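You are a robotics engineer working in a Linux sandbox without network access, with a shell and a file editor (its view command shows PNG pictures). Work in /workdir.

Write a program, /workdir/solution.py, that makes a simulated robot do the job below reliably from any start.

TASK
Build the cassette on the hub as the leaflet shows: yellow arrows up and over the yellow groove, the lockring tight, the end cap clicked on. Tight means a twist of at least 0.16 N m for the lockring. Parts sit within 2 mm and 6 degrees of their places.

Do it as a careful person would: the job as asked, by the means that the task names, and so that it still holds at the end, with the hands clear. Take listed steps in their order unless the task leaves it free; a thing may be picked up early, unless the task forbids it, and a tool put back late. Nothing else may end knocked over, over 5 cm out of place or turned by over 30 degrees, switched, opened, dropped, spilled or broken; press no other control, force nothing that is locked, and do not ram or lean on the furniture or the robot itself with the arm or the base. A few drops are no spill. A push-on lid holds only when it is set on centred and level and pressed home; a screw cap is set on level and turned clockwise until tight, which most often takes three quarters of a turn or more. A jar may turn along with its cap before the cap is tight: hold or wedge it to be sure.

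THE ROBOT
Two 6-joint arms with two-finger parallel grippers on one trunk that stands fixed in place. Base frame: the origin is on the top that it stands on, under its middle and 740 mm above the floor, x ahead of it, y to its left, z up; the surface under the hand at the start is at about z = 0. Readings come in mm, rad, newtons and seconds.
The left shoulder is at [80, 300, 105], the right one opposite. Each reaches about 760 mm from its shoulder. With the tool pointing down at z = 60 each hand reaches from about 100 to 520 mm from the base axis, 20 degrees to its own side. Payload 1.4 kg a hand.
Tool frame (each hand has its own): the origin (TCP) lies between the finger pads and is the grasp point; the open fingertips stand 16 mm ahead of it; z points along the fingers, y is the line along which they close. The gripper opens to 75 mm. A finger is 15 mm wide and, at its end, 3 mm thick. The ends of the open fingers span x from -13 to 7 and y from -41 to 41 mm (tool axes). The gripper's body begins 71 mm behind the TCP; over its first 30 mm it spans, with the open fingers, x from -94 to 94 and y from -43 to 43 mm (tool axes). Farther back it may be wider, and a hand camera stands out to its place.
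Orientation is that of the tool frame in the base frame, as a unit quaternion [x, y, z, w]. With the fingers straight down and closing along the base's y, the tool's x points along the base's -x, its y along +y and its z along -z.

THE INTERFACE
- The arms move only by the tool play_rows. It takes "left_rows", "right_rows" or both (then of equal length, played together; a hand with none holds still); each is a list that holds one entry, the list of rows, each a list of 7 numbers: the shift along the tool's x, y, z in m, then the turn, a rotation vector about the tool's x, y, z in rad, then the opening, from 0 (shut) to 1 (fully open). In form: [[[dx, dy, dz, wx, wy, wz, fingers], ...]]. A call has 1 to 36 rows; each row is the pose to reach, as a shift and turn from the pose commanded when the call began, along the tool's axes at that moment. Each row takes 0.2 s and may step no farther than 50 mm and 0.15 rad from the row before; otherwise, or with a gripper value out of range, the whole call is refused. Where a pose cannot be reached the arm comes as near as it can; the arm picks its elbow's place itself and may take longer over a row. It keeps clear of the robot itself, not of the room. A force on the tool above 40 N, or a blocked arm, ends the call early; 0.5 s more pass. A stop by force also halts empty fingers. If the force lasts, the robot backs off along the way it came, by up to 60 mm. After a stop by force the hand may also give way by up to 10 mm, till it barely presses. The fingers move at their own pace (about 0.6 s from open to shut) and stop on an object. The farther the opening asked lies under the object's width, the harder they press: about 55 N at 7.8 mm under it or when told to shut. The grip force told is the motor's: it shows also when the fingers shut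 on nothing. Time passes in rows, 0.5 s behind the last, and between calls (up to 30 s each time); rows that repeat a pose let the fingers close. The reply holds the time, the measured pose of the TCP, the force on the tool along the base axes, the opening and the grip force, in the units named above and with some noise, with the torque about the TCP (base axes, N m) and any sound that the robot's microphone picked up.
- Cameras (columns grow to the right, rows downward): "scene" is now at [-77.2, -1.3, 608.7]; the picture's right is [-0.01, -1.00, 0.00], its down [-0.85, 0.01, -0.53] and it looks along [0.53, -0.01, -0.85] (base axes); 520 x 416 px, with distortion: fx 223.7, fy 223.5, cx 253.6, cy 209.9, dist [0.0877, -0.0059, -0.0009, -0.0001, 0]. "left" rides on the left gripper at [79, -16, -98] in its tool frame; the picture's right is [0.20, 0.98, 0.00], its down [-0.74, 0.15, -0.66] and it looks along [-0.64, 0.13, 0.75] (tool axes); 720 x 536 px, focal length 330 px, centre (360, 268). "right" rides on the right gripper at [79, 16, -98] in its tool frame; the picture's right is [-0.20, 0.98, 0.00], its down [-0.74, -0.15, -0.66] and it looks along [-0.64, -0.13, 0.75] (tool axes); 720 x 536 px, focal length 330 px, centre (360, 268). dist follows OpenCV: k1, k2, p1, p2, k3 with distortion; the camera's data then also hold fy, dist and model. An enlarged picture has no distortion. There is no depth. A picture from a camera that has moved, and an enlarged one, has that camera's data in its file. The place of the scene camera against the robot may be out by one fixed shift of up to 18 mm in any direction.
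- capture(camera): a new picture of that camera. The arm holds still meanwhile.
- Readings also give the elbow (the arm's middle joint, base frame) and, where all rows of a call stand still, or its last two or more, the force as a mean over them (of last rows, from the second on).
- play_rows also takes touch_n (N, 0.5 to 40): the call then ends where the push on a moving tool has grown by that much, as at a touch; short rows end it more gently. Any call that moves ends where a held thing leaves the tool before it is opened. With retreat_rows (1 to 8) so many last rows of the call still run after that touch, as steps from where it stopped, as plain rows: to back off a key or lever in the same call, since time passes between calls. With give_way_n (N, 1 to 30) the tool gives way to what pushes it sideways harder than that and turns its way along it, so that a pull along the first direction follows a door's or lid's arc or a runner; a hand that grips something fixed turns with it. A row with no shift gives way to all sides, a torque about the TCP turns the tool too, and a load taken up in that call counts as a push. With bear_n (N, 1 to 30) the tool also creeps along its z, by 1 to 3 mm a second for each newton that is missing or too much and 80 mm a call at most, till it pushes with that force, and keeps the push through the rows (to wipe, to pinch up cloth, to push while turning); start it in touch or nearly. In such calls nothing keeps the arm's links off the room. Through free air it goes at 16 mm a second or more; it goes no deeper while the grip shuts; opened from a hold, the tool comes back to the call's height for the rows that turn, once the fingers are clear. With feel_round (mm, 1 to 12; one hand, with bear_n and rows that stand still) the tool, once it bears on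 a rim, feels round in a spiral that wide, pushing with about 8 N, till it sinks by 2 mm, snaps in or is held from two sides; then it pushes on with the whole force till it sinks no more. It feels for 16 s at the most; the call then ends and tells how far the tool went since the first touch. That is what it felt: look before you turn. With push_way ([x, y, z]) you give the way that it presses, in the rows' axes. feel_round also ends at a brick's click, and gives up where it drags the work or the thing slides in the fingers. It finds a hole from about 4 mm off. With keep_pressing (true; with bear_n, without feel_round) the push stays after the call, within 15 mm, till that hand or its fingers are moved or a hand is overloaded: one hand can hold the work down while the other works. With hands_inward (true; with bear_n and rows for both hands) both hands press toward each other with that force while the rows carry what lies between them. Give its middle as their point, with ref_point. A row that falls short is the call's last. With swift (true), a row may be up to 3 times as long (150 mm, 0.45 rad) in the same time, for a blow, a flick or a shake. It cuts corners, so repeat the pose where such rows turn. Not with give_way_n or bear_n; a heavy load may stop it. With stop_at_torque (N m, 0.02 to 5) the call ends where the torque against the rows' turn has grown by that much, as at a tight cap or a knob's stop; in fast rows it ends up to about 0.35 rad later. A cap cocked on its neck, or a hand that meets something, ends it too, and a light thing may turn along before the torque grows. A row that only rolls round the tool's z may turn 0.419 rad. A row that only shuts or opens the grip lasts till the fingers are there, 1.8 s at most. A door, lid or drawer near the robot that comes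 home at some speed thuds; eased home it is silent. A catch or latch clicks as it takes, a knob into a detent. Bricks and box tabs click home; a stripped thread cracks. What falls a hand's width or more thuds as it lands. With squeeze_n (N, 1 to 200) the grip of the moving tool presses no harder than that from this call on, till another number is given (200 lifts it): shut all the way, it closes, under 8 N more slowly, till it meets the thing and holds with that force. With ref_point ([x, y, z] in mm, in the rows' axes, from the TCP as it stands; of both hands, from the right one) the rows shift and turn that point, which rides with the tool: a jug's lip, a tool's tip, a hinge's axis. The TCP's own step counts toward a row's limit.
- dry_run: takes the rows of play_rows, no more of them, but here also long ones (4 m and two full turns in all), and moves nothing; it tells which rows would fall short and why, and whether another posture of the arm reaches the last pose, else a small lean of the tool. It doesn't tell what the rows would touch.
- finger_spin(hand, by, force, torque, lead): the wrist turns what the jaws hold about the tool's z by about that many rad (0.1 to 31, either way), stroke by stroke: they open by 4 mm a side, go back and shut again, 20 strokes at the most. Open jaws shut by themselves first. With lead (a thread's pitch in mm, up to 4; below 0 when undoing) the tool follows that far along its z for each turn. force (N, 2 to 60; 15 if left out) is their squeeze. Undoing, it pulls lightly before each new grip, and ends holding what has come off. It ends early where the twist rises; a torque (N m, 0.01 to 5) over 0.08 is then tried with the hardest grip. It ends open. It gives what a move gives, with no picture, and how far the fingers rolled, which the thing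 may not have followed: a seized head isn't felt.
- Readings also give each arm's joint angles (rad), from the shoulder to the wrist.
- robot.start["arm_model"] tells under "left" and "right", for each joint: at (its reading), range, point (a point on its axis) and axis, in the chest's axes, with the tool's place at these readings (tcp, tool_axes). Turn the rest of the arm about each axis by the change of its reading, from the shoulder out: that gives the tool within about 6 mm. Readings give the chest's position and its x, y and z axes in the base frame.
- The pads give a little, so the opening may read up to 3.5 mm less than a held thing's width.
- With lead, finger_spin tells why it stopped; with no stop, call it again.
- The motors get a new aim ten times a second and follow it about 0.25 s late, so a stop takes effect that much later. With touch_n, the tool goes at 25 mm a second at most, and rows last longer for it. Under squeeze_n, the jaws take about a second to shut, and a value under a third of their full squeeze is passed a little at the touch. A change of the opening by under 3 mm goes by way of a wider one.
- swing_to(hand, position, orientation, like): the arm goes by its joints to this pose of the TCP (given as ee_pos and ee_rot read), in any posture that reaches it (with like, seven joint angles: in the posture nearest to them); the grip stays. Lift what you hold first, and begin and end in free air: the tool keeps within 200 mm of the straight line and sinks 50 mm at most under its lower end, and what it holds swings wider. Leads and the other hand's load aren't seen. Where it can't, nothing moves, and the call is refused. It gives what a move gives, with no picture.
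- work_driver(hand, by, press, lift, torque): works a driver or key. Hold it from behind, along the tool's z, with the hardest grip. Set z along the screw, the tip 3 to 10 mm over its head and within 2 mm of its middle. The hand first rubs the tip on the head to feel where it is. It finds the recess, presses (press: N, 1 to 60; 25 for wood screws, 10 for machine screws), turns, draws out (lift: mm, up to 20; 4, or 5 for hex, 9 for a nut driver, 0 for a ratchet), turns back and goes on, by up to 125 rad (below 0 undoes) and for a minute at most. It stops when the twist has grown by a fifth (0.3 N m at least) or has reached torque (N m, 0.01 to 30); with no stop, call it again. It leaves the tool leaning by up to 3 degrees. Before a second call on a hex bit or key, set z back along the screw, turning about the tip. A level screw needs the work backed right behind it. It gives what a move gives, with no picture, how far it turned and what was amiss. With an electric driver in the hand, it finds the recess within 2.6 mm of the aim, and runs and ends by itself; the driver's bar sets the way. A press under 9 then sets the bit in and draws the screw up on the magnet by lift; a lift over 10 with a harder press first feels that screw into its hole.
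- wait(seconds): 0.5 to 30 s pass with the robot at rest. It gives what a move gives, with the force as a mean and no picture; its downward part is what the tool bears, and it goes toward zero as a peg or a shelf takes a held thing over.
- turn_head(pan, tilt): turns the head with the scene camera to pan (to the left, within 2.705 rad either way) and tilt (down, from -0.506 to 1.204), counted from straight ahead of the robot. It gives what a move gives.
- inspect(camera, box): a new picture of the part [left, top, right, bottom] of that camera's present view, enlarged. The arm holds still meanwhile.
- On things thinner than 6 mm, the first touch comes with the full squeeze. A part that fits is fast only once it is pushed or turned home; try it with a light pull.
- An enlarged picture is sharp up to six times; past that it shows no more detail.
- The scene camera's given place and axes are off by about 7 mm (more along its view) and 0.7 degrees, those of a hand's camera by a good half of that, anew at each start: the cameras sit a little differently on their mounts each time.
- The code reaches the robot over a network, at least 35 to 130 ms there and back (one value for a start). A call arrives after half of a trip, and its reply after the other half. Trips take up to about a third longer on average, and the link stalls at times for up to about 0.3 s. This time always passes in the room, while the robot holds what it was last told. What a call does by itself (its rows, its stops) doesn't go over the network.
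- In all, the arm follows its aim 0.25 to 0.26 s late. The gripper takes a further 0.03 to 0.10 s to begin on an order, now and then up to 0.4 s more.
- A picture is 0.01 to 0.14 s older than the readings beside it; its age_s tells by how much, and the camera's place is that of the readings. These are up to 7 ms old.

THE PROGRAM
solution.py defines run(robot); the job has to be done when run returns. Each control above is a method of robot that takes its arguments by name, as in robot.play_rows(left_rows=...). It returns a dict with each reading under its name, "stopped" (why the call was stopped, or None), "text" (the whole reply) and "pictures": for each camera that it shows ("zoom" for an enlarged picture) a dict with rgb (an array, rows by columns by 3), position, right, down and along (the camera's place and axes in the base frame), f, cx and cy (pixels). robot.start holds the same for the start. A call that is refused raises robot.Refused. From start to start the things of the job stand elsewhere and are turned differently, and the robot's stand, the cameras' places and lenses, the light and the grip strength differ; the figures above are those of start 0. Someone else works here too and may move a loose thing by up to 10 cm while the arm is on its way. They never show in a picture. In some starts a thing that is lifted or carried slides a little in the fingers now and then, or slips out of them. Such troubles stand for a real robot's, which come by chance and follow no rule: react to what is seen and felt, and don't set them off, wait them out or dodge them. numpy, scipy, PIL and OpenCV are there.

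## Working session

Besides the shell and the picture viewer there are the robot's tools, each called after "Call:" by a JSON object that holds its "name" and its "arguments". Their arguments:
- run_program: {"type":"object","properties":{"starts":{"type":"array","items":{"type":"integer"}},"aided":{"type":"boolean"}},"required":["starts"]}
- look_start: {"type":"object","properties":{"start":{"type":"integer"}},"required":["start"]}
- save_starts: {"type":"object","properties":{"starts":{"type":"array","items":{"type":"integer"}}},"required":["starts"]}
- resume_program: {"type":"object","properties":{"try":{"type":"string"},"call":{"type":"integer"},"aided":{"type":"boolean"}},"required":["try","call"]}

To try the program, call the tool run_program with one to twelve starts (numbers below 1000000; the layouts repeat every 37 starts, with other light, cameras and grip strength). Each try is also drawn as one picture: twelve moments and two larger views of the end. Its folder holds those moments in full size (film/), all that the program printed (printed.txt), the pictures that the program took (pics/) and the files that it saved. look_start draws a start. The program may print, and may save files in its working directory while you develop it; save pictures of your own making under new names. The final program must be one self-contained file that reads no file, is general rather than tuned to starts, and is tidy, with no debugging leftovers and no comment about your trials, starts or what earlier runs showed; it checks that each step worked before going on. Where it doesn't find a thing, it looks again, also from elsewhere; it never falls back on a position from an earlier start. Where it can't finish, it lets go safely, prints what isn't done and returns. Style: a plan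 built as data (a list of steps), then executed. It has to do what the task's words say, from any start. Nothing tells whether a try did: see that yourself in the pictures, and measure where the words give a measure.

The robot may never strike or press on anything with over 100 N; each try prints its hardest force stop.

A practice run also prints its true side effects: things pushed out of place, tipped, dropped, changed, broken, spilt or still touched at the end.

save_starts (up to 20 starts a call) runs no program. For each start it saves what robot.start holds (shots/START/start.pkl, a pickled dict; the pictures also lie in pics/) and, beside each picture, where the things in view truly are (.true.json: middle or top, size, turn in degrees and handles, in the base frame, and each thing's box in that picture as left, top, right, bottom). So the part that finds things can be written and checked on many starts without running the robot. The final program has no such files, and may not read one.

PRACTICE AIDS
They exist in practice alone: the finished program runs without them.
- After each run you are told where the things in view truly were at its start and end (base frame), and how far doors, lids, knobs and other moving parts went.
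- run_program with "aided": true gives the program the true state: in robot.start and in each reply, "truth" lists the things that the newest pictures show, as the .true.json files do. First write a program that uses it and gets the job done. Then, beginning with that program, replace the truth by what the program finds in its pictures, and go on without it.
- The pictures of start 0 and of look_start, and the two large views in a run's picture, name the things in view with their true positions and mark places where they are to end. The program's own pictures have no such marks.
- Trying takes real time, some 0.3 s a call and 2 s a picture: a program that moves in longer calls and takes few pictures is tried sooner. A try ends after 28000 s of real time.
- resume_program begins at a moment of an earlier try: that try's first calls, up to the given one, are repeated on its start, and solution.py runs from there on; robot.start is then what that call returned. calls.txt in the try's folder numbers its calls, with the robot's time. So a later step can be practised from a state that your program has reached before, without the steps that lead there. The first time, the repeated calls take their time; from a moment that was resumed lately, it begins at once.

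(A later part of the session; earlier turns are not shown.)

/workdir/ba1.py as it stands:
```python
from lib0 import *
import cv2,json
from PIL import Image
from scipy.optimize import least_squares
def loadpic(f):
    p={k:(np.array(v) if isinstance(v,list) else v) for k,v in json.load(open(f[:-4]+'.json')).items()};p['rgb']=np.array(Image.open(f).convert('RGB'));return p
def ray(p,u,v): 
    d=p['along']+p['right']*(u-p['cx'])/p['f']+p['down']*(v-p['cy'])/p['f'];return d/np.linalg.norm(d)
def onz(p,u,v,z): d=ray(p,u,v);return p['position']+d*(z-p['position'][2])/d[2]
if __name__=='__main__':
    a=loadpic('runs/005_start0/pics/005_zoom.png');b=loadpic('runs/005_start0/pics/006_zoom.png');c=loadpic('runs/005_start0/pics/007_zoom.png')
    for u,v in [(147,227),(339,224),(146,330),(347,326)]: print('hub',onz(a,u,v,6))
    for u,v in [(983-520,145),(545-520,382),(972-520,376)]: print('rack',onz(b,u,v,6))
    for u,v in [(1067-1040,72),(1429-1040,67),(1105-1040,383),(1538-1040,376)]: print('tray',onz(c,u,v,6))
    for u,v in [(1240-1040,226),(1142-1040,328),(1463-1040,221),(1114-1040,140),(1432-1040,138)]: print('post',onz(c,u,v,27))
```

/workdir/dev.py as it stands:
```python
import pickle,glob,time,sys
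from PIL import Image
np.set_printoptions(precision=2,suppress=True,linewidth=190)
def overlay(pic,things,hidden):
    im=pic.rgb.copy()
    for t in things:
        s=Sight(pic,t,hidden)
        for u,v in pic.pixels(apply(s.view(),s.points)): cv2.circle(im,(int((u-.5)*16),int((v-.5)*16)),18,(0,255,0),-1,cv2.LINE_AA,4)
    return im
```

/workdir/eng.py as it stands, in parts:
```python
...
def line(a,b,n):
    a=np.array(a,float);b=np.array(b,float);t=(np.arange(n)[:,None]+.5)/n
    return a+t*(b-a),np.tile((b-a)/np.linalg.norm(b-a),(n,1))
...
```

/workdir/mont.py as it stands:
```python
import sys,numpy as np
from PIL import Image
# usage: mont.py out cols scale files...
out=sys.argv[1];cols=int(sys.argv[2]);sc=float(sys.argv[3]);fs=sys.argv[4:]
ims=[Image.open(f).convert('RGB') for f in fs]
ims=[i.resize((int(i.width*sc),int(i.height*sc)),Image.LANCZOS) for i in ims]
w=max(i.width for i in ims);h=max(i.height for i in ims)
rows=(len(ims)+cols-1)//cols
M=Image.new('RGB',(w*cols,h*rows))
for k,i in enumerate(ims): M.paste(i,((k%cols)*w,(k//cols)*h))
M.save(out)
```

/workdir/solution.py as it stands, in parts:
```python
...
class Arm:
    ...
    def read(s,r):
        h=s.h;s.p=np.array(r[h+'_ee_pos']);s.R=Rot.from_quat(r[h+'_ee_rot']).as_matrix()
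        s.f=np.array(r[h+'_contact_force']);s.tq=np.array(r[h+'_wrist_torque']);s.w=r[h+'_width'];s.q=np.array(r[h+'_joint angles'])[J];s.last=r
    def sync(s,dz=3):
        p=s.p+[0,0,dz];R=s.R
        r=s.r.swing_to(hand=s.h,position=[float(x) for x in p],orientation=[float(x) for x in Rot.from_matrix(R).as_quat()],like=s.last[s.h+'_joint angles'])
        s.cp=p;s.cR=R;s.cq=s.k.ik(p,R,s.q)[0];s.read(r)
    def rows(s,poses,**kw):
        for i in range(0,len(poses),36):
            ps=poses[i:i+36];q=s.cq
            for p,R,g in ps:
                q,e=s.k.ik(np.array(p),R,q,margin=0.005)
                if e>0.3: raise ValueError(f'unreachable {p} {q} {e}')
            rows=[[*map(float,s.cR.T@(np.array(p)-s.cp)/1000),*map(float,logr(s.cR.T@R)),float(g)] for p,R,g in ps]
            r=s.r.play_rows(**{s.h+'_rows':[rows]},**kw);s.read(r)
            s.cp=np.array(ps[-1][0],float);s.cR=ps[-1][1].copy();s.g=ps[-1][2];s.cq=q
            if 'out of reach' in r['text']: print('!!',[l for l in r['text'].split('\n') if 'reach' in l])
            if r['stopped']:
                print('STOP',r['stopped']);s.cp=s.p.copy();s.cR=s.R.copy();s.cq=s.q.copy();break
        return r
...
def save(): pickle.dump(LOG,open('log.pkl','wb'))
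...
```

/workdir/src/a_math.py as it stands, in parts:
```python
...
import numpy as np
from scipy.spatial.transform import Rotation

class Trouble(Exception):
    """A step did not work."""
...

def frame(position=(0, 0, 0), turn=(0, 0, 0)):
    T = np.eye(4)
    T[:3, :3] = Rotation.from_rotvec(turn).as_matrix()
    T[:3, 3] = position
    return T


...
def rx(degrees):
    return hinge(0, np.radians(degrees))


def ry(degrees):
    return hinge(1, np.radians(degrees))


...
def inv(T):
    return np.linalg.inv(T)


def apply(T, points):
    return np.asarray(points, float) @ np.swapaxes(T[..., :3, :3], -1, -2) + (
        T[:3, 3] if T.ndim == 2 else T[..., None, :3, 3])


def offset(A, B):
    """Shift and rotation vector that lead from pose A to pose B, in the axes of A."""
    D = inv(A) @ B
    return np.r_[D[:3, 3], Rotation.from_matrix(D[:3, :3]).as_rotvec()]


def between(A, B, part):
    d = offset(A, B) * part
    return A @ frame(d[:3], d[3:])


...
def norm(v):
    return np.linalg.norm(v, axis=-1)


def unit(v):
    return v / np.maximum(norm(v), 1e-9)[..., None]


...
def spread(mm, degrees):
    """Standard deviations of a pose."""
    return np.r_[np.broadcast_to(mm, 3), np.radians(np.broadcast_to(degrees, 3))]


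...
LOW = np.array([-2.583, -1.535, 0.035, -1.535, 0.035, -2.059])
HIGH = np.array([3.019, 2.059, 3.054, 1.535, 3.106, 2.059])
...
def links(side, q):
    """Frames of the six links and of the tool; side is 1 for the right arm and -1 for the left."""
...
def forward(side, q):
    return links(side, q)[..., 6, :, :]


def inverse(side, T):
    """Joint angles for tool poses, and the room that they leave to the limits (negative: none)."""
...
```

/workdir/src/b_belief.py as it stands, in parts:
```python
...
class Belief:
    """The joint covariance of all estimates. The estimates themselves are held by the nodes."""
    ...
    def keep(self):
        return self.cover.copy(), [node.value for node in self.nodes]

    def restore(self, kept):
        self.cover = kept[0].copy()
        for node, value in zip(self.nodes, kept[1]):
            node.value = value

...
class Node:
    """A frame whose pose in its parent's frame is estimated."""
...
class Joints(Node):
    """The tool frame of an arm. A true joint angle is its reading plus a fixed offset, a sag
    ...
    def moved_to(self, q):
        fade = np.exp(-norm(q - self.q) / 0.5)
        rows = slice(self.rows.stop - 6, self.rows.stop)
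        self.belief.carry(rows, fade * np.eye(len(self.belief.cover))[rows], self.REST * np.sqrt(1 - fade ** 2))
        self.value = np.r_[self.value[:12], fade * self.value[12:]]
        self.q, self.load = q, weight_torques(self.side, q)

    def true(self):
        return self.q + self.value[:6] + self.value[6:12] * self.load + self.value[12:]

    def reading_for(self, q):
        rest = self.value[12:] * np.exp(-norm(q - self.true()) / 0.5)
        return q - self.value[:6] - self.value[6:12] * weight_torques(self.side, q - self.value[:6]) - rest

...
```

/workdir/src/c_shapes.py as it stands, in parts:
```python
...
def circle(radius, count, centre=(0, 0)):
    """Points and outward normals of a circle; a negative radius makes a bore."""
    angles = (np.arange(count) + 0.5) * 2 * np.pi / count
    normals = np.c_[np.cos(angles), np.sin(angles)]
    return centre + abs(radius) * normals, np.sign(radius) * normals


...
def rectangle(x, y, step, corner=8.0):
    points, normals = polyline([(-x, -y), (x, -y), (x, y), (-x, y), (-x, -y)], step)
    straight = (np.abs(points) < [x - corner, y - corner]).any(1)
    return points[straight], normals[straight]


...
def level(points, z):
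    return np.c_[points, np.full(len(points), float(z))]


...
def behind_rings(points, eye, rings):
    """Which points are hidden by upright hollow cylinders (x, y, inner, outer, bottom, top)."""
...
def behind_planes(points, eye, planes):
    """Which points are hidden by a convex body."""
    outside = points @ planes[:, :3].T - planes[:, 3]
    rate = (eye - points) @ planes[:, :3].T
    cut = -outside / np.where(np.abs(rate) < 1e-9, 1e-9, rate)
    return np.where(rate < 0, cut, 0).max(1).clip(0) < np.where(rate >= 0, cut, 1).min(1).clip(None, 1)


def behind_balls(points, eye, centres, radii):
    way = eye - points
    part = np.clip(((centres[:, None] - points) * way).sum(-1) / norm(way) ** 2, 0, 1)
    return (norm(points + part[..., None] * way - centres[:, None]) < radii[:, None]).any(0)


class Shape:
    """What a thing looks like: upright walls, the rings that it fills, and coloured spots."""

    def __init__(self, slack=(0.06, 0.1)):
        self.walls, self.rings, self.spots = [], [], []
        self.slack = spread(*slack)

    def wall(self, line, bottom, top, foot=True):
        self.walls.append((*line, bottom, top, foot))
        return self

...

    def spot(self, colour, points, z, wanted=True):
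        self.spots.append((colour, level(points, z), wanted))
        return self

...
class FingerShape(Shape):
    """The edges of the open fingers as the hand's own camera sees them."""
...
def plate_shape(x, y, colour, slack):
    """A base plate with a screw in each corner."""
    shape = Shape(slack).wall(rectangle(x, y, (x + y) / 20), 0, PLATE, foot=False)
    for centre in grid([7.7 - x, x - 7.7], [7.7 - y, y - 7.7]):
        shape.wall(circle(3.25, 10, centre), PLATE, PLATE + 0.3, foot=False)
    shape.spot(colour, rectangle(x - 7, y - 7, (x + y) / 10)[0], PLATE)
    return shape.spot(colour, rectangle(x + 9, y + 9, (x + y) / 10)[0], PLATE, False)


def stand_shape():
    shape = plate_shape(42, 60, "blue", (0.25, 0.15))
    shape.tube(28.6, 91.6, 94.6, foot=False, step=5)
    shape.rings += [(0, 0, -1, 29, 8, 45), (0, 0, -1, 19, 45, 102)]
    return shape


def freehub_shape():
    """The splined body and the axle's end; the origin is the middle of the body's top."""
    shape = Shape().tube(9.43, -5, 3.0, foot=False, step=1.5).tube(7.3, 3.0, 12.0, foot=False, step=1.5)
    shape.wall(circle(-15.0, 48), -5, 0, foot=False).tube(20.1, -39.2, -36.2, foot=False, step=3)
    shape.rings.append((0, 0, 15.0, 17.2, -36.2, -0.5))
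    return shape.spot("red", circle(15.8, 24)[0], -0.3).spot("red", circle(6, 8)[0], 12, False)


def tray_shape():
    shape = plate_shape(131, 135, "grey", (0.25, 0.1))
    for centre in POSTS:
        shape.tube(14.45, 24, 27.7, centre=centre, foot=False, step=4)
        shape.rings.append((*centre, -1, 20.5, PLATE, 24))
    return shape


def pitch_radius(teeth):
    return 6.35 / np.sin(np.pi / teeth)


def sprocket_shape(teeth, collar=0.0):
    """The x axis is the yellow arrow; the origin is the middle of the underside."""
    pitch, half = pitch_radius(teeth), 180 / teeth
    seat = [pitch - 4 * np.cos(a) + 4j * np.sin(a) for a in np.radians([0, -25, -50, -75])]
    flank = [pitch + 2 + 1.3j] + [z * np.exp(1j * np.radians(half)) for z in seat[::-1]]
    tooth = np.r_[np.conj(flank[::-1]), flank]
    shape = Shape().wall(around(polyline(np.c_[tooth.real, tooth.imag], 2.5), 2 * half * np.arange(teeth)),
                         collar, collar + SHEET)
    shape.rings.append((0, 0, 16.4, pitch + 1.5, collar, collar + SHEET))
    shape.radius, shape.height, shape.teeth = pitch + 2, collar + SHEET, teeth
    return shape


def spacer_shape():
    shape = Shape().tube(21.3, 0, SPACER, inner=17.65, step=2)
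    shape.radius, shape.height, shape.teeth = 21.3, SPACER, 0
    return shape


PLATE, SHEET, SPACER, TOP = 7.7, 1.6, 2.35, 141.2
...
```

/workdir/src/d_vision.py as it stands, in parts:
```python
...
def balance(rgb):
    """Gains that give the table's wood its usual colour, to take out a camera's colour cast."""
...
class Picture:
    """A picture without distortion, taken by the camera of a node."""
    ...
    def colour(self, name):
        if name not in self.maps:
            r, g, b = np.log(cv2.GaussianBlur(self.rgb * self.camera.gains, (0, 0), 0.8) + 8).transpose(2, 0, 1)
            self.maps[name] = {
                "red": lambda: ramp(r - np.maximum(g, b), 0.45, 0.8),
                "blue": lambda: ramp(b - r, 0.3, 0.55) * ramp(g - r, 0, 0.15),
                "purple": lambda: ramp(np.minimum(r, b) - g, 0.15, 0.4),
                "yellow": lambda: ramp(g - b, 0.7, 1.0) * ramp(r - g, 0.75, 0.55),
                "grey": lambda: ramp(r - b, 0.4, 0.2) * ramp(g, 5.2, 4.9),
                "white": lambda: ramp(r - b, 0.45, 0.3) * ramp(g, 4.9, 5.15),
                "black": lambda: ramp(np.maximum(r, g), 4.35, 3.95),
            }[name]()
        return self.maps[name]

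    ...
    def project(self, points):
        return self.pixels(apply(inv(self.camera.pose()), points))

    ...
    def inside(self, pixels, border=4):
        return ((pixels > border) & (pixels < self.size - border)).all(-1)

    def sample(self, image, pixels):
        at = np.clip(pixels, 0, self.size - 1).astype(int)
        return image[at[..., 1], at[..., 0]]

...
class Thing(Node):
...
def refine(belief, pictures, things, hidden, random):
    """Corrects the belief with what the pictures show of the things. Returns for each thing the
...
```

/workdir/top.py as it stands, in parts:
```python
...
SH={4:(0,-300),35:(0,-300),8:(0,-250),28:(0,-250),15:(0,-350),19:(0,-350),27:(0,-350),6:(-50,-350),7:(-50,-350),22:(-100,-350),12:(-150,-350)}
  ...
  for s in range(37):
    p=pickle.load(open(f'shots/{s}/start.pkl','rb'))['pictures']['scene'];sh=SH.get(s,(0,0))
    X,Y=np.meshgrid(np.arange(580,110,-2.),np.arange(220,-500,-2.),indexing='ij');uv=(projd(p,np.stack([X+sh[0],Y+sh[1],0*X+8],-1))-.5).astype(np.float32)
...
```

View /workdir/pics/m.png

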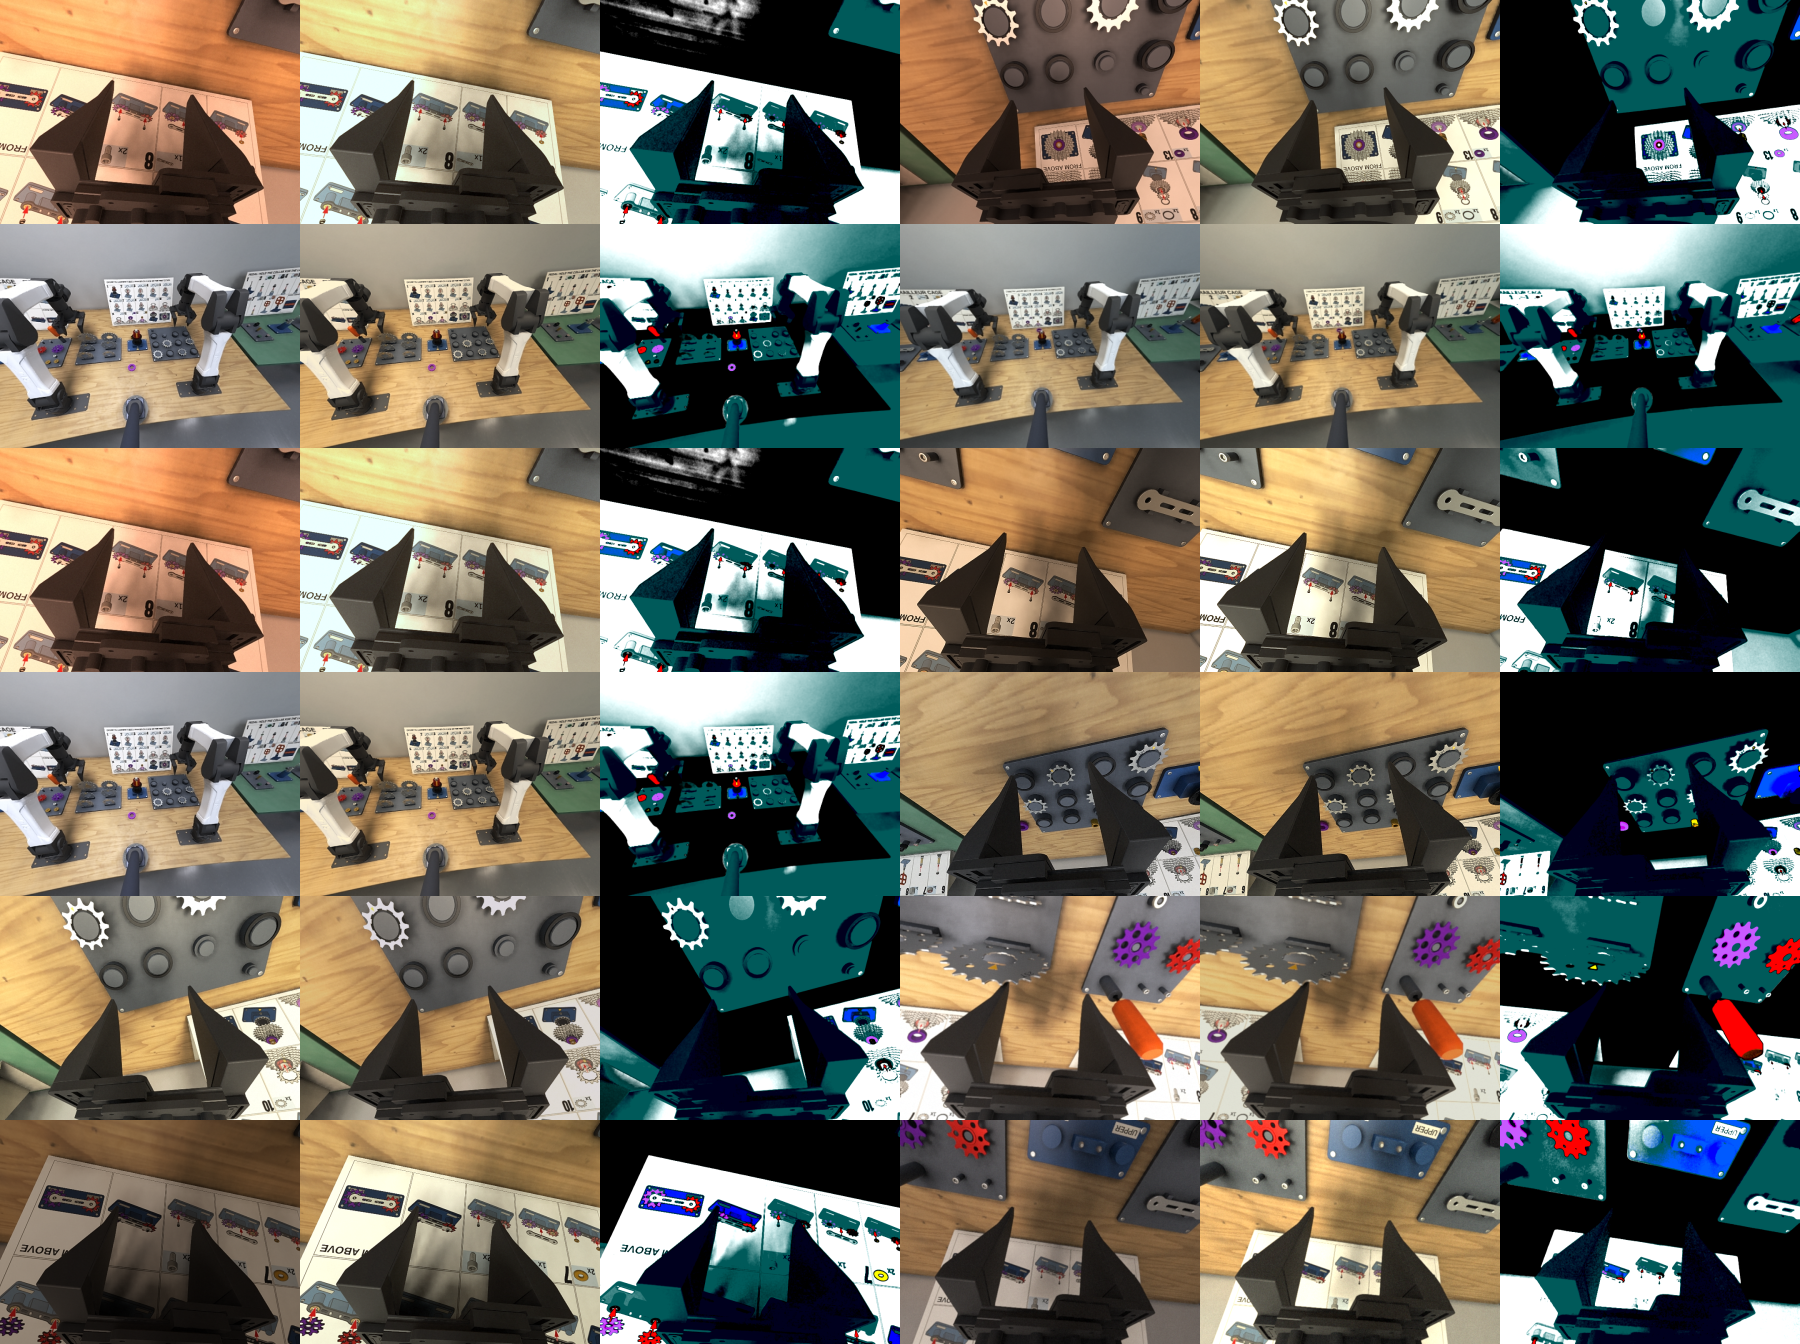

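```bash
cd /workdir; sed -i 's/"black": lambda: ramp(np.maximum(r, g), 4.35, 3.95)/"black": lambda: ramp(g, 4.9, 3.4)/' src/d_vision.py; python mont.py pics/m.png 3 1.15 shots/{12,22,6,4,8,15}/pics/000_scene.png; python - <<'E'
import pickle
for k in range(37):
    s=pickle.load(open(f'/workdir/shots/{k}/start.pkl','rb'));print(k,[round(x) for x in s['right_ee_pos']+s['left_ee_pos']],end='; ')
E
```

```text
0 [398, -296, 119, 398, 298, 112]; 1 [398, -296, 120, 398, 299, 111]; 2 [399, -296, 122, 397, 298, 104]; 3 [399, -296, 118, 394, 296, 114]; 4 [160, -541, 124, 398, 296, 119]; 5 [399, -297, 119, 399, 298, 112]; 6 [398, -297, 119, 398, 296, 112]; 7 [398, -296, 119, 398, 296, 112]; 8 [189, -629, 119, 392, 296, 115]; 9 [398, -297, 119, 397, 298, 112]; 10 [399, -297, 119, 396, 300, 119]; 11 [399, -296, 119, 398, 297, 112]; 12 [386, -221, 127, 388, 220, 126]; 13 [399, -296, 119, 398, 298, 112]; 14 [399, -296, 119, 398, 297, 109]; 15 [187, -630, 121, 397, 296, 112]; 16 [399, -297, 118, 398, 297, 111]; 17 [399, -297, 117, 398, 298, 110]; 18 [398, -297, 119, 400, 297, 110]; 19 [190, -627, 118, 398, 297, 112]; 20 [398, -297, 118, 399, 297, 110]; 21 [396, -297, 122, 399, 297, 115]; 22 [397, -296, 121, 398, 296, 114]; 23 [398, -296, 116, 397, 297, 110]; 24 [399, -296, 119, 398, 298, 113]; 25 [399, -296, 118, 397, 297, 112]; 26 [398, -296, 119, 397, 298, 112]; 27 [189, -627, 121, 398, 296, 112]; 28 [188, -630, 119, 398, 296, 113]; 29 [399, -297, 118, 397, 296, 112]; 30 [398, -297, 125, 399, 296, 121]; 31 [399, -297, 119, 399, 298, 109]; 32 [398, -296, 119, 398, 297, 112]; 33 [395, -297, 124, 393, 299, 126]; 34 [399, -296, 119, 400, 296, 112]; 35 [86, -643, 127, 397, 297, 121]; 36 [398, -296, 119, 398, 297, 112]; 
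```

View /workdir/pics/m.png

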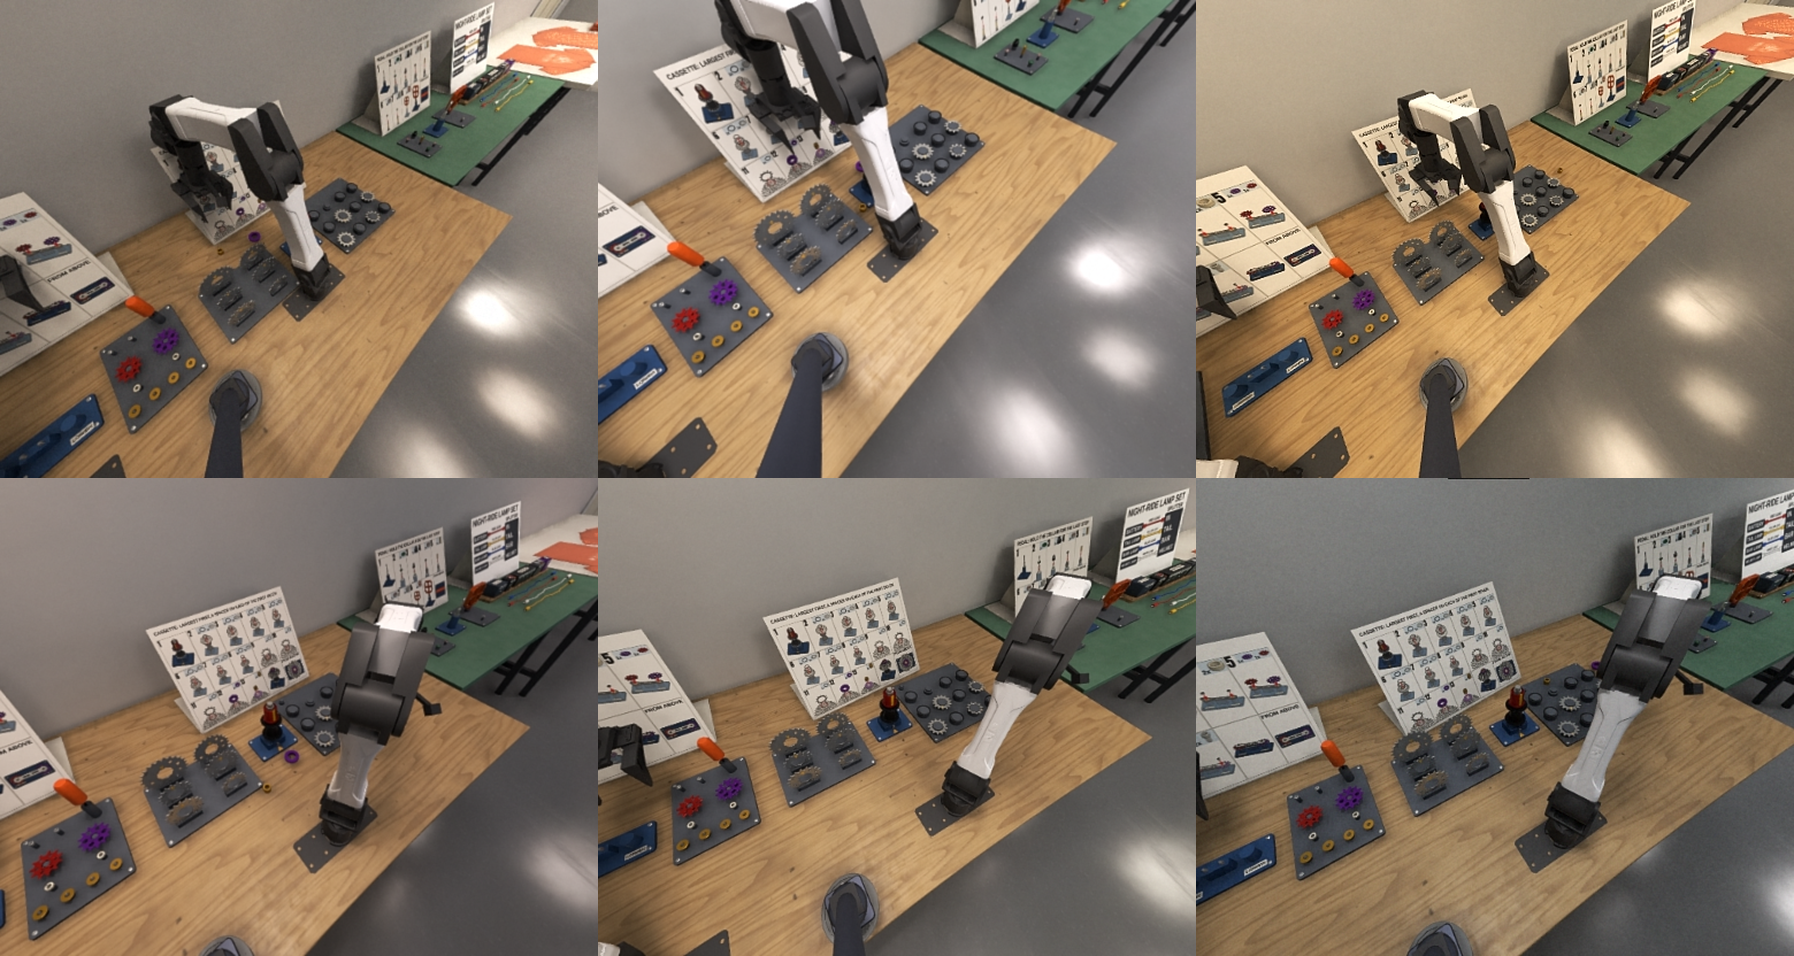

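```bash
cd /workdir; python - <<'E'
s=open('src/c_shapes.py').read()
s=s.replace('''    """What a thing looks like: upright walls, the rings that it fills, and coloured spots."""''','''    """A thing's upright walls, the rings that it fills and its coloured spots. Its bulk, which the
    arms keep clear of, is a list of blocks: (middle, half size, radius added in x and y)."""''')
s=s.replace("self.walls, self.rings, self.spots = [], [], []","self.walls, self.rings, self.spots, self.bulk = [], [], [], []")
s=s.replace('''    def spot(self''','''    def block(self, bottom, top, radius=0.0, centre=(0, 0), half=(0, 0)):
        self.bulk.append((*centre, (bottom + top) / 2, *half, (top - bottom) / 2, radius))
        return self

    def spot(self''')
s=s.replace("(x + y) / 20), 0, PLATE, foot=False)","(x + y) / 20), 0, PLATE, foot=False).block(0, PLATE, half=(x, y))")
s=s.replace("(0, 0, -1, 19, 45, 102)]\n    return shape","(0, 0, -1, 19, 45, 102)]\n    return shape.block(0, 102, 29).block(0, 30, half=(30, 30))")
s=s.replace("-36.2, -0.5))\n","-36.2, -0.5))\n    shape.block(-39, 0, 17.2).block(0, 12, 7.3)\n")
s=s.replace("20.5, PLATE, 24))\n","20.5, PLATE, 24))\n        shape.block(0, 24, 20.5, centre)\n")
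s=s.replace("collar + SHEET, teeth\n    return shape","collar + SHEET, teeth\n    return shape.block(0, shape.height, shape.radius)")
s=s.replace("21.3, SPACER, 0\n    return shape","21.3, SPACER, 0\n    return shape.block(0, SPACER, 21.3)")
s=s.replace('''def pitch_radius''','''def rack_shape():
    shape = plate_shape(85, 117.6, "grey", (0.25, 0.1))
    for centre in SLOTS.values():
        shape.block(0, 21, centre=centre, half=(7, 35))
    return shape


def leaflet_shape():
    """The origin is the middle of the lower edge; x runs up the sheet."""
    width, height = LEAFLET
    shape = Shape((1, 0.3)).block(-12, 0, centre=(height / 2, 0), half=(height / 2, width / 2))
    points, normals = rectangle(height / 2, width / 2, 15)
    shape.wall((points + (height / 2, 0), normals), -1, 0, foot=False)
    for margin in (-7, 12):
        shape.spot("white", rectangle(height / 2 + margin, width / 2 + margin, 25)[0] + (height / 2, 0), 0, margin < 0)
    return shape


def pitch_radius''')
s+='''SLOTS = {25: (55, 57.5), 23: (55, -57.5), 21: (0, -57.5), 19: (-55, 57.5), 17: (0, 57.5), 15: (-55, -57.5)}
LEAFLET, LEAN = (380, 270), 20
'''
open('src/c_shapes.py','w').write(s)
s=open('src/a_math.py').read()
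s=s.replace("from scipy.spatial","from scipy.sparse.csgraph import dijkstra\nfrom scipy.spatial")
open('src/a_math.py','w').write(s)
E
cat > src/e_arm.py <<'E'


# ---------------------------------------------------------------------------------------- arms

FULL_OPENING = 75.0
LINK_BALLS = np.array(
    [(0, 0, 0, 35, 50), (0, 20, 0, 105, 48), (1, 0, 0, 264, 48), (2, 245, 0, 60, 42), (3, 30, 0, 25, 36),
     (3, 74, 0, 50, 38), (4, 0, 0, 0, 36), (4, 30, 0, 0, 32), (6, -44, 0, -112, 31)]
    + [(1, 0, 0, z, 38) for z in (55, 105, 155, 205)] + [(2, x, 0, 58, 36) for x in (15, 60, 105, 150, 195)]
    + [(6, x, y, -82, 19) for x in (-14, -44, -74) for y in (-28, 0, 28)])
FINGER_BALLS = np.array(
    [(1, 1.5, 13, 3), (-4, 1.5, 13, 3), (0, 2, 6, 4), (-8, 2, 6, 4), (-1, 3, -4, 5), (-15, 3, -4, 5), (-3, 6, -17, 7),
     (-22, 6, -17, 7), (-6, 9, -35, 10), (-32, 9, -35, 10), (-10, 14, -56, 14), (-48, 14, -56, 14)])


def pose_of(position, quaternion):
    return frame(position, Rotation.from_quat(quaternion).as_rotvec())


def camera_pose(data):
    T = frame(data["position"])
    T[:3, :3] = Rotation.from_matrix(np.c_[data["right"], data["down"], data["along"]]).as_matrix()
    return T


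class Camera(Node):
    def __init__(self, belief, name, parent, value, sigma, data):
        super().__init__(belief, parent, value, sigma)
        self.name, self.gains = name, balance(data["rgb"])
        self.focal, self.centre = float(data["f"]), np.array([data["cx"], data["cy"]], float)
        self.size = np.array(np.shape(data["rgb"])[1::-1])
        self.barrel = float(data["dist"][0]) if "dist" in data else 0.0

    def box(self, point, radius):
        """The part of the view that shows a ball."""
        seen = apply(inv(self.pose()), point)
        way = seen[:2] / max(seen[2], 1)
        half = np.clip(self.focal * radius / max(seen[2], 1) * np.sqrt(1 + way @ way) / self.size[1], 1 / 12, 0.5) * self.size
        middle = np.clip(self.centre + self.focal * way * (1 + self.barrel * (way @ way)), half, self.size - half)
        return [float(edge) for edge in (*(middle - half), *(middle + half))]


class Arm:
    """One arm. Goals are true poses; the commands lead them by what the soft joints lag."""

    def __init__(self, cell, name, side):
        self.cell, self.name, self.side = cell, name, side
        start = cell.robot.start
        read = pose_of(start[name + "_ee_pos"], start[name + "_ee_rot"])
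        self.tool = Joints(cell.belief, side, inverse(side, read)[0])
        data = start["pictures"][name]
        self.camera = Camera(cell.belief, name, self.tool, inv(read) @ camera_pose(data), spread((2.5, 2.5, 5), 0.35), data)
        self.fingers = Thing(cell.belief, name + " fingers", FingerShape(), self.tool, np.eye(4), spread(0, 0))
        self.aim, self.aim_known, self.held = self.tool.q, False, None
        self.note(start, True)
        self.opening = min(self.width, FULL_OPENING)

    def note(self, reply, moved):
        read = pose_of(reply[self.name + "_ee_pos"], reply[self.name + "_ee_rot"])
        change = offset(forward(self.side, self.tool.q), read)
        if moved or norm(change[:3]) > 0.3 or norm(change[3:]) > 0.004:
            self.tool.moved_to(inverse(self.side, read)[0])
        self.width, self.grip = reply[self.name + "_width"], reply[self.name + "_gripper_force"]
        self.force, self.torque = (np.array(reply[self.name + key]) for key in ("_contact_force", "_wrist_torque"))

    def pose(self):
        return self.tool.pose()

    def balls(self, q, width=None):
        """Centres and radii of balls that stand for the arm and what it holds."""
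        width = self.width if width is None else width
        x, y, z = self.camera.value[:3, 3]
        extra = [(x, y, z, 19), (x - 30, y, z - 5, 8), (x - 55, y, z - 10, 8)]
        extra += [(x, sense * (y + width / 2), z, radius) for x, y, z, radius in FINGER_BALLS for sense in (-1, 1)]
        if self.held:
            shape = self.held.shape
            rim = apply(self.held.value, level(circle(shape.radius - 2, 12)[0], shape.height / 2))
            extra += [(*point, max(2, shape.height / 2)) for point in rim]
        balls = np.vstack([LINK_BALLS, np.c_[np.full(len(extra), 6), extra]])
        frames = links(self.side, q)[..., balls[:, 0].astype(int), :3, :]
        return (frames[..., :3] @ balls[:, 1:4, None])[..., 0] + frames[..., 3], balls[:, 4], balls[:, 0]

    def hides(self, points, eye):
        tool = inv(self.pose())
        centres, radii, _ = self.balls(self.tool.true())
        hidden = behind_balls(points, eye, centres[radii > 30], radii[radii > 30])
        points, eye, gap = apply(tool, points), apply(tool, eye), self.width / 2
        for sense in (-1, 1):
            finger = np.array([(0, -sense, 0, 0.3 - gap), (1, 0, 0, 6.5), (0, 0, 1, 17.5), (0, 0, -1, 72),
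                               (-1, 0, 0.78, 20.5), (0, sense, 0.42, gap + 9.5)])
            hidden |= behind_planes(points, eye, finger)
        return hidden | behind_planes(points, eye, box((-90, -gap - 38, -92), (7, gap + 38, -58)))

    def call(self, control, **arguments):
        reply = getattr(self.cell.robot, control)(**arguments)
        for arm in self.cell.arms:
            arm.note(reply, arm is self)
        return reply

    def resume(self):
        """Makes the commanded pose known again by commanding one."""
        q = np.clip(self.tool.q, LOW + 0.01, HIGH - 0.01)
        T = forward(self.side, q)
        self.call("swing_to", hand=self.name, position=T[:3, 3].tolist(), like=np.insert(q, 2, 0).tolist(),
                  orientation=Rotation.from_matrix(T[:3, :3]).as_quat().tolist())
        self.aim, self.aim_known = q, True

    def play(self, aims, opening=None, **options):
        """Commands a list of joint angles, one a row. Returns the last reply."""
        self.opening = self.opening if opening is None else float(np.clip(opening, 0, FULL_OPENING))
        aims = np.clip(aims, LOW + 0.004, HIGH - 0.004)
        for first in range(0, len(aims), 36):
            begin = forward(self.side, self.aim)
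            rows = [[*(offset(begin, T) * np.repeat([0.001, 1], 3)).tolist(), self.opening / FULL_OPENING]
                    for T in forward(self.side, aims[first:first + 36])]
            reply = self.call("play_rows", **{self.name + "_rows": [rows]}, **options)
            self.aim = aims[first:first + 36][-1]
            if reply["stopped"] or "out of reach" in reply["text"]:
                self.aim, self.aim_known = self.tool.q, False
                break
        return reply

    def ramp(self, start, end, step):
        """Joint angles for rows from one posture to another, eased at both ends."""
        T = forward(self.side, np.linspace(start, end, 21))
        moves = np.array([offset(a, b) for a, b in zip(T, T[1:])]) * 20
        count = max(norm(moves[:, :3]).max() / step, norm(moves[:, 3:]).max() / 0.135, np.abs(end - start).max() / 0.2)
        speeds = np.r_[0.4, np.ones(int(np.ceil(count))), 0.5, 0.2] if count > 1 else np.ones(1)
        return start + (end - start) * (np.cumsum(speeds) / speeds.sum())[:, None]

    def follow(self, postures, opening=None):
        """Goes through true postures in free air."""
        if not self.aim_known:
            self.resume()
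        stops = [self.aim] + [self.tool.reading_for(q) for q in postures]
        reply = self.play(np.vstack([self.ramp(a, b, 42) for a, b in zip(stops, stops[1:])]), opening)
        return self.aim_known and not reply["stopped"]

    def travel(self, goal, opening=None, ignore=()):
        """Goes to a posture or a tool pose on a way that is clear."""
        q = goal if goal.ndim == 1 else inverse(self.side, goal)[0]
        width = max(self.width, 0 if opening is None else opening)
        for _ in range(3):
            if self.follow(self.cell.route(self, q, width, ignore), opening):
                return
        raise Trouble(f"the {self.name} arm was stopped on its way")

    def aims_for(self, poses, gain=1.0):
        """Commands for true poses near the present one, keeping the present lead."""
        q, room = inverse(self.side, np.array(poses))
        if room.min() < -0.03:
            raise Trouble(f"the {self.name} arm does not reach far enough")
        return self.aim + gain * (np.array([self.tool.reading_for(one) for one in q]) - self.tool.q)

    def glide(self, goal, step=10.0, opening=None, **options):
        """Moves the tool on a straight line."""
        here = self.pose()
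        way = offset(here, goal)
        count = int(max(1, np.ceil(norm(way[:3]) / step), np.ceil(norm(way[3:]) / 0.1)))
        return self.play(self.aims_for([between(here, goal, (k + 1) / count) for k in range(count)]), opening, **options)

    def settle(self, goal, mm=0.5, degrees=0.5, point=np.eye(4), tries=6):
        """Corrects the command until a frame that rides with the tool has come to its goal."""
        for _ in range(tries):
            miss = offset(self.pose() @ point, goal)
            if norm(miss[:3]) < mm and np.degrees(norm(miss[3:])) < degrees:
                return True
            self.play(self.aims_for([goal @ inv(point)], 0.65))
        return False

    def fingers_to(self, opening, **options):
        return self.play([self.aim] * 2, opening, **options)
E
cat > src/f_cell.py <<'E'


# ---------------------------------------------------------------------------------- work place

def block_distance(points, blocks):
    """Distance from points to the nearest of some blocks."""
    beyond = np.abs(points[:, None] - blocks[:, :3]) - blocks[:, 3:6]
    flat = np.hypot(beyond[..., 0].clip(0), beyond[..., 1].clip(0)) + beyond[..., :2].max(-1).clip(None, 0) - blocks[:, 6]
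    return (np.hypot(flat.clip(0), beyond[..., 2].clip(0)) + np.maximum(flat, beyond[..., 2]).clip(None, 0)).min(1)


class Cell:
    """The robot, the things around it and what is believed about them."""

    def __init__(self, robot):
        self.robot, self.belief, self.random = robot, Belief(), np.random.default_rng(1)
        self.right, self.left = self.arms = Arm(self, "right", 1), Arm(self, "left", -1)
        data = robot.start["pictures"]["scene"]
        self.head = Node(self.belief, None, camera_pose(data), spread(0, 0))
        self.scene = Camera(self.belief, "scene", self.head, np.eye(4), spread((7, 7, 11), 0.6), data)
        self.table = Node(self.belief, None, np.eye(4), spread((0, 0, 2), (0.05, 0.05, 0)))
        self.things = []
        self.add("head post", Shape().block(0, 700, 40, (-15, 0)), self.table, np.eye(4), spread(0, 0))

    def add(self, name, shape, parent, value, sigma):
        self.things.append(Thing(self.belief, name, shape, parent, value, sigma))
        return self.things[-1]

    def other(self, arm):
        return self.left if arm is self.right else self.right

    # ---- seeing

    def hidden(self, points, eye, thing):
        hidden = np.zeros(len(points), bool)
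        if not isinstance(thing.shape, FingerShape) and len(points):
            for arm in self.arms:
                hidden |= arm.hides(points, eye)
            for cover in self.things:
                if cover is not thing and cover.shape.rings:
                    local = inv(cover.pose())
                    hidden |= behind_rings(apply(local, points), apply(local, eye), cover.shape.rings)
        return hidden

    def picture(self, camera, point=None, radius=None):
        """A picture of the whole view, or of a ball around a point."""
        box = [0, 0, *map(int, camera.size)] if point is None else camera.box(point, radius)
        data = self.robot.inspect(camera=camera.name, box=box)["pictures"]["zoom"]
        if camera is self.scene:
            self.head.value = camera_pose(data)
        return Picture(data, camera)

    def fit(self, pictures, things, least=None):
        """Corrects the belief by pictures, unless one of the things in least matches worse than
        its value there. Returns whether it did."""
        kept = self.belief.keep()
        self.quality = refine(self.belief, pictures, things, self.hidden, self.random)
        if any(self.quality[thing] < value for thing, value in (least or {}).items()):
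            self.belief.restore(kept)
            return False
        return True

    def scan(self, picture, shape, poses):
        """How well the colours of a shape show in a picture, for each of many poses (0 to 1)."""
        scores = []
        for colour, spots, wanted in shape.spots:
            pixels = picture.project(apply(poses, spots))
            shown = picture.sample(cv2.blur(picture.colour(colour), (5, 5)), pixels)
            scores.append(((shown if wanted else 1 - shown) * picture.inside(pixels)).mean(-1))
        return np.prod(scores, 0)

    def viewpoint(self, arm, point, distance, way, play=25.0, avoid=(), see=()):
        """A posture from which the hand's camera sees a point, from about a distance and a direction.
        It keeps clear of the other arm in the postures in avoid, and sees the points in see."""
        count, random = 6000, self.random
        ways = unit(unit(np.asarray(way, float)) + random.normal(size=(count, 3)) * np.radians(play) * random.uniform(0.2, 1.3, (count, 1)))
        ranges = distance * random.uniform(0.85, 1.5, count)
        eyes = np.tile(np.eye(4), (count, 1, 1))
        across = unit(np.cross(ways, random.normal(size=(count, 3))))
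        eyes[:, :3] = np.stack([across, np.cross(across, ways), -ways, point + ways * ranges[:, None]], -1)
        aside, below = random.uniform(-22, 22, count), random.uniform(12, 27, count)
        q, room = inverse(arm.side, eyes @ rx(-below) @ ry(aside) @ inv(arm.camera.value))
        cost = (np.degrees(np.arccos(np.clip(ways @ unit(np.asarray(way, float)), -1, 1))) / play + 3 * np.abs(np.log(ranges / distance))
                + 0.25 * norm(q - arm.tool.true()) + np.abs(aside) / 60 + 2 * (0.3 - room).clip(0))
        best = [k for k in np.argsort(cost) if room[k] > 0.08][:250]
        other = self.other(arm)
        clear = self.clearance(arm, q[best], FULL_OPENING, others=list(avoid) or None) if best else []
        for k, gap in zip(best, clear):
            if gap > 28 and not any(behind_balls(np.vstack([point, *see]), eyes[k, :3, 3], centres[radii > 9], radii[radii > 9] + 6).any()
                                    for centres, radii, _ in map(other.balls, list(avoid) or [other.tool.true()])):
                return q[k]
        raise Trouble(f"the {arm.name} camera finds no free view")

    # ---- keeping clear

    def clearance(self, arm, postures, width=None, ignore=(), others=None):
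        """The least distance of an arm from the table, the things, the other arm and its own base."""
        centres, radii, link = arm.balls(postures, width)
        moving = link > 0
        base = norm(centres[:, link > 3, None] - centres[:, None, link < 2]) - radii[link > 3, None] - radii[link < 2]
        centres, radii = centres[:, moving], radii[moving]
        gaps = centres[..., 2] - self.table.pose()[2, 3] + (0 if self.table not in ignore else 1e3)
        other = self.other(arm)
        for thing in self.things:
            if thing.shape.bulk and thing not in ignore and thing is not arm.held and thing is not other.held:
                blocks, local = np.array(thing.shape.bulk), apply(inv(thing.pose()), centres)
                reach = (np.abs(blocks[:, :3]) + blocks[:, 3:6] + blocks[:, 6:] * [1, 1, 0]).max(0)
                near = (np.abs(local) < reach + 45 + radii[:, None]).all(-1)
                gaps[near] = np.minimum(gaps[near], block_distance(local[near], blocks))
        gaps = np.minimum((gaps - radii).min(1), base.min((1, 2)) + 10)
        for q in [other.tool.true()] if others is None else others:
            theirs, sizes, _ = other.balls(q)
            squares = (centres ** 2).sum(-1)[..., None] + (theirs ** 2).sum(-1) - 2 * centres @ theirs.T
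            gaps = np.minimum(gaps, (np.sqrt(squares.clip(0)) - radii[:, None] - sizes).min((1, 2)))
        return np.minimum(gaps, 45)

    def route(self, arm, goal, width, ignore=()):
        """Postures that lead to a goal with room to spare: the shortest way through a random road map."""
        start = arm.tool.true()
        ends = np.array([start, goal])
        end_gaps, end_places = self.clearance(arm, ends, width, ignore), forward(arm.side, ends)[:, :3, 3]

        def free(q):
            away = norm(forward(arm.side, q)[:, None, :3, 3] - end_places)
            return self.clearance(arm, q, width, ignore) >= np.minimum((end_gaps - 2 + 0.2 * away).min(1), 30)

        raised = [np.r_[q[0], -0.3, 1.4, 0.9, q[4:]] for q in ends]
        for count in (0, 40, 100, 200):
            mix = self.random.dirichlet([0.4] * 4, count) @ np.vstack([ends, raised])
            extra = np.clip(mix + self.random.normal(size=(count, 6)) * 0.17, LOW + 0.12, HIGH - 0.12)
            extra = extra[extra[:, 2] > 0.6]
            nodes = np.vstack([ends, extra[free(extra)] if len(extra) else extra])
            cost = norm((nodes[:, None] - nodes) * [2, 2, 1.5, 1, 0.7, 0.4]) + 0.3
            checked = np.eye(len(nodes), dtype=bool)
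            for _ in range(150):
                before = dijkstra(cost, indices=0, return_predecessors=True)[1]
                if before[1] < 0:
                    break
                path = [1]
                while path[0]:
                    path.insert(0, before[path[0]])
                for a, b in zip(path, path[1:]):
                    steps = 3 + int(cost[a, b] * 12)
                    if not checked[a, b] and not free(np.linspace(nodes[a], nodes[b], steps)).all():
                        cost[a, b] = cost[b, a] = 0
                        break
                    checked[a, b] = checked[b, a] = True
                else:
                    return nodes[path[1:]]
        raise Trouble(f"the {arm.name} arm finds no free way")
E
cat > build.py <<'E'
import sys,glob
s=''.join(open(f).read() for f in sorted(glob.glob('/workdir/src/*.py')))
for f in sys.argv[1:]: s+='\n\n'+open(f).read()
open('/workdir/solution.py','w').write(s)
E
cat > load.py <<'E'
import glob
for _f in sorted(glob.glob('/workdir/src/*.py')): exec(compile(open(_f).read(),_f,'exec'))
exec(open('/workdir/dev.py').read())
E
cat > t.py <<'E'
exec(open('load.py').read())
from top import SH
class R: pass
ims=[]
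for k in (0,1,2,3,5,9,4,8,15):
    r=R();r.start=pickle.load(open(f'shots/{k}/start.pkl','rb'));c=Cell(r);d=dict(r.start['pictures']['scene'])
    K=np.array([[d['f'],0,d['cx']-.5],[0,d['fy'],d['cy']-.5],[0,0,1]]);K2=K.copy();K2[:2]*=2;K2[:2,2]+=.5
    d['rgb']=cv2.remap(d['rgb'],*cv2.initUndistortRectifyMap(K,d['dist'],None,K2,(1040,832),cv2.CV_32FC1),cv2.INTER_CUBIC);d['f']*=2;d['cx']*=2;d['cy']*=2
    pickle.dump(d,open(f'/tmp/sc{k}.pkl','wb'))
    ims.append(d['rgb'][60:440,280:760])
Image.fromarray(np.vstack([np.hstack(ims[k:k+3]) for k in (0,3,6)])).save('pics/m.png')
E
head -20 top.py; python t.py
```

```text
from ba1 import *
SH={4:(0,-300),35:(0,-300),8:(0,-250),28:(0,-250),15:(0,-350),19:(0,-350),27:(0,-350),6:(-50,-350),7:(-50,-350),22:(-100,-350),12:(-150,-350)}
def projd(p,P):
    d=P-p['position'];z=d@p['along'];x=d@p['right']/z;y=d@p['down']/z
    if 'dist' in p:
        k=p['dist'];r=x*x+y*y;s=1+k[0]*r+k[1]*r*r;x,y=x*s,y*s
    return np.stack([p['cx']+p['f']*x,p['cy']+p.get('fy',p['f'])*y],-1)
if __name__=='__main__':
  ims=[]
  for s in range(37):
    p=pickle.load(open(f'shots/{s}/start.pkl','rb'))['pictures']['scene'];sh=SH.get(s,(0,0))
    X,Y=np.meshgrid(np.arange(580,110,-2.),np.arange(220,-500,-2.),indexing='ij');uv=(projd(p,np.stack([X+sh[0],Y+sh[1],0*X+8],-1))-.5).astype(np.float32)
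    im=cv2.remap(p['rgb'],uv[...,0],uv[...,1],cv2.INTER_CUBIC);cv2.putText(im,str(s),(4,228),0,.7,(0,255,0),2);ims.append(im)
  ims+=[0*im]*3
  Image.fromarray(np.vstack([np.hstack(ims[i:i+5]) for i in range(0,40,5)])).save('pics/m.png')
```

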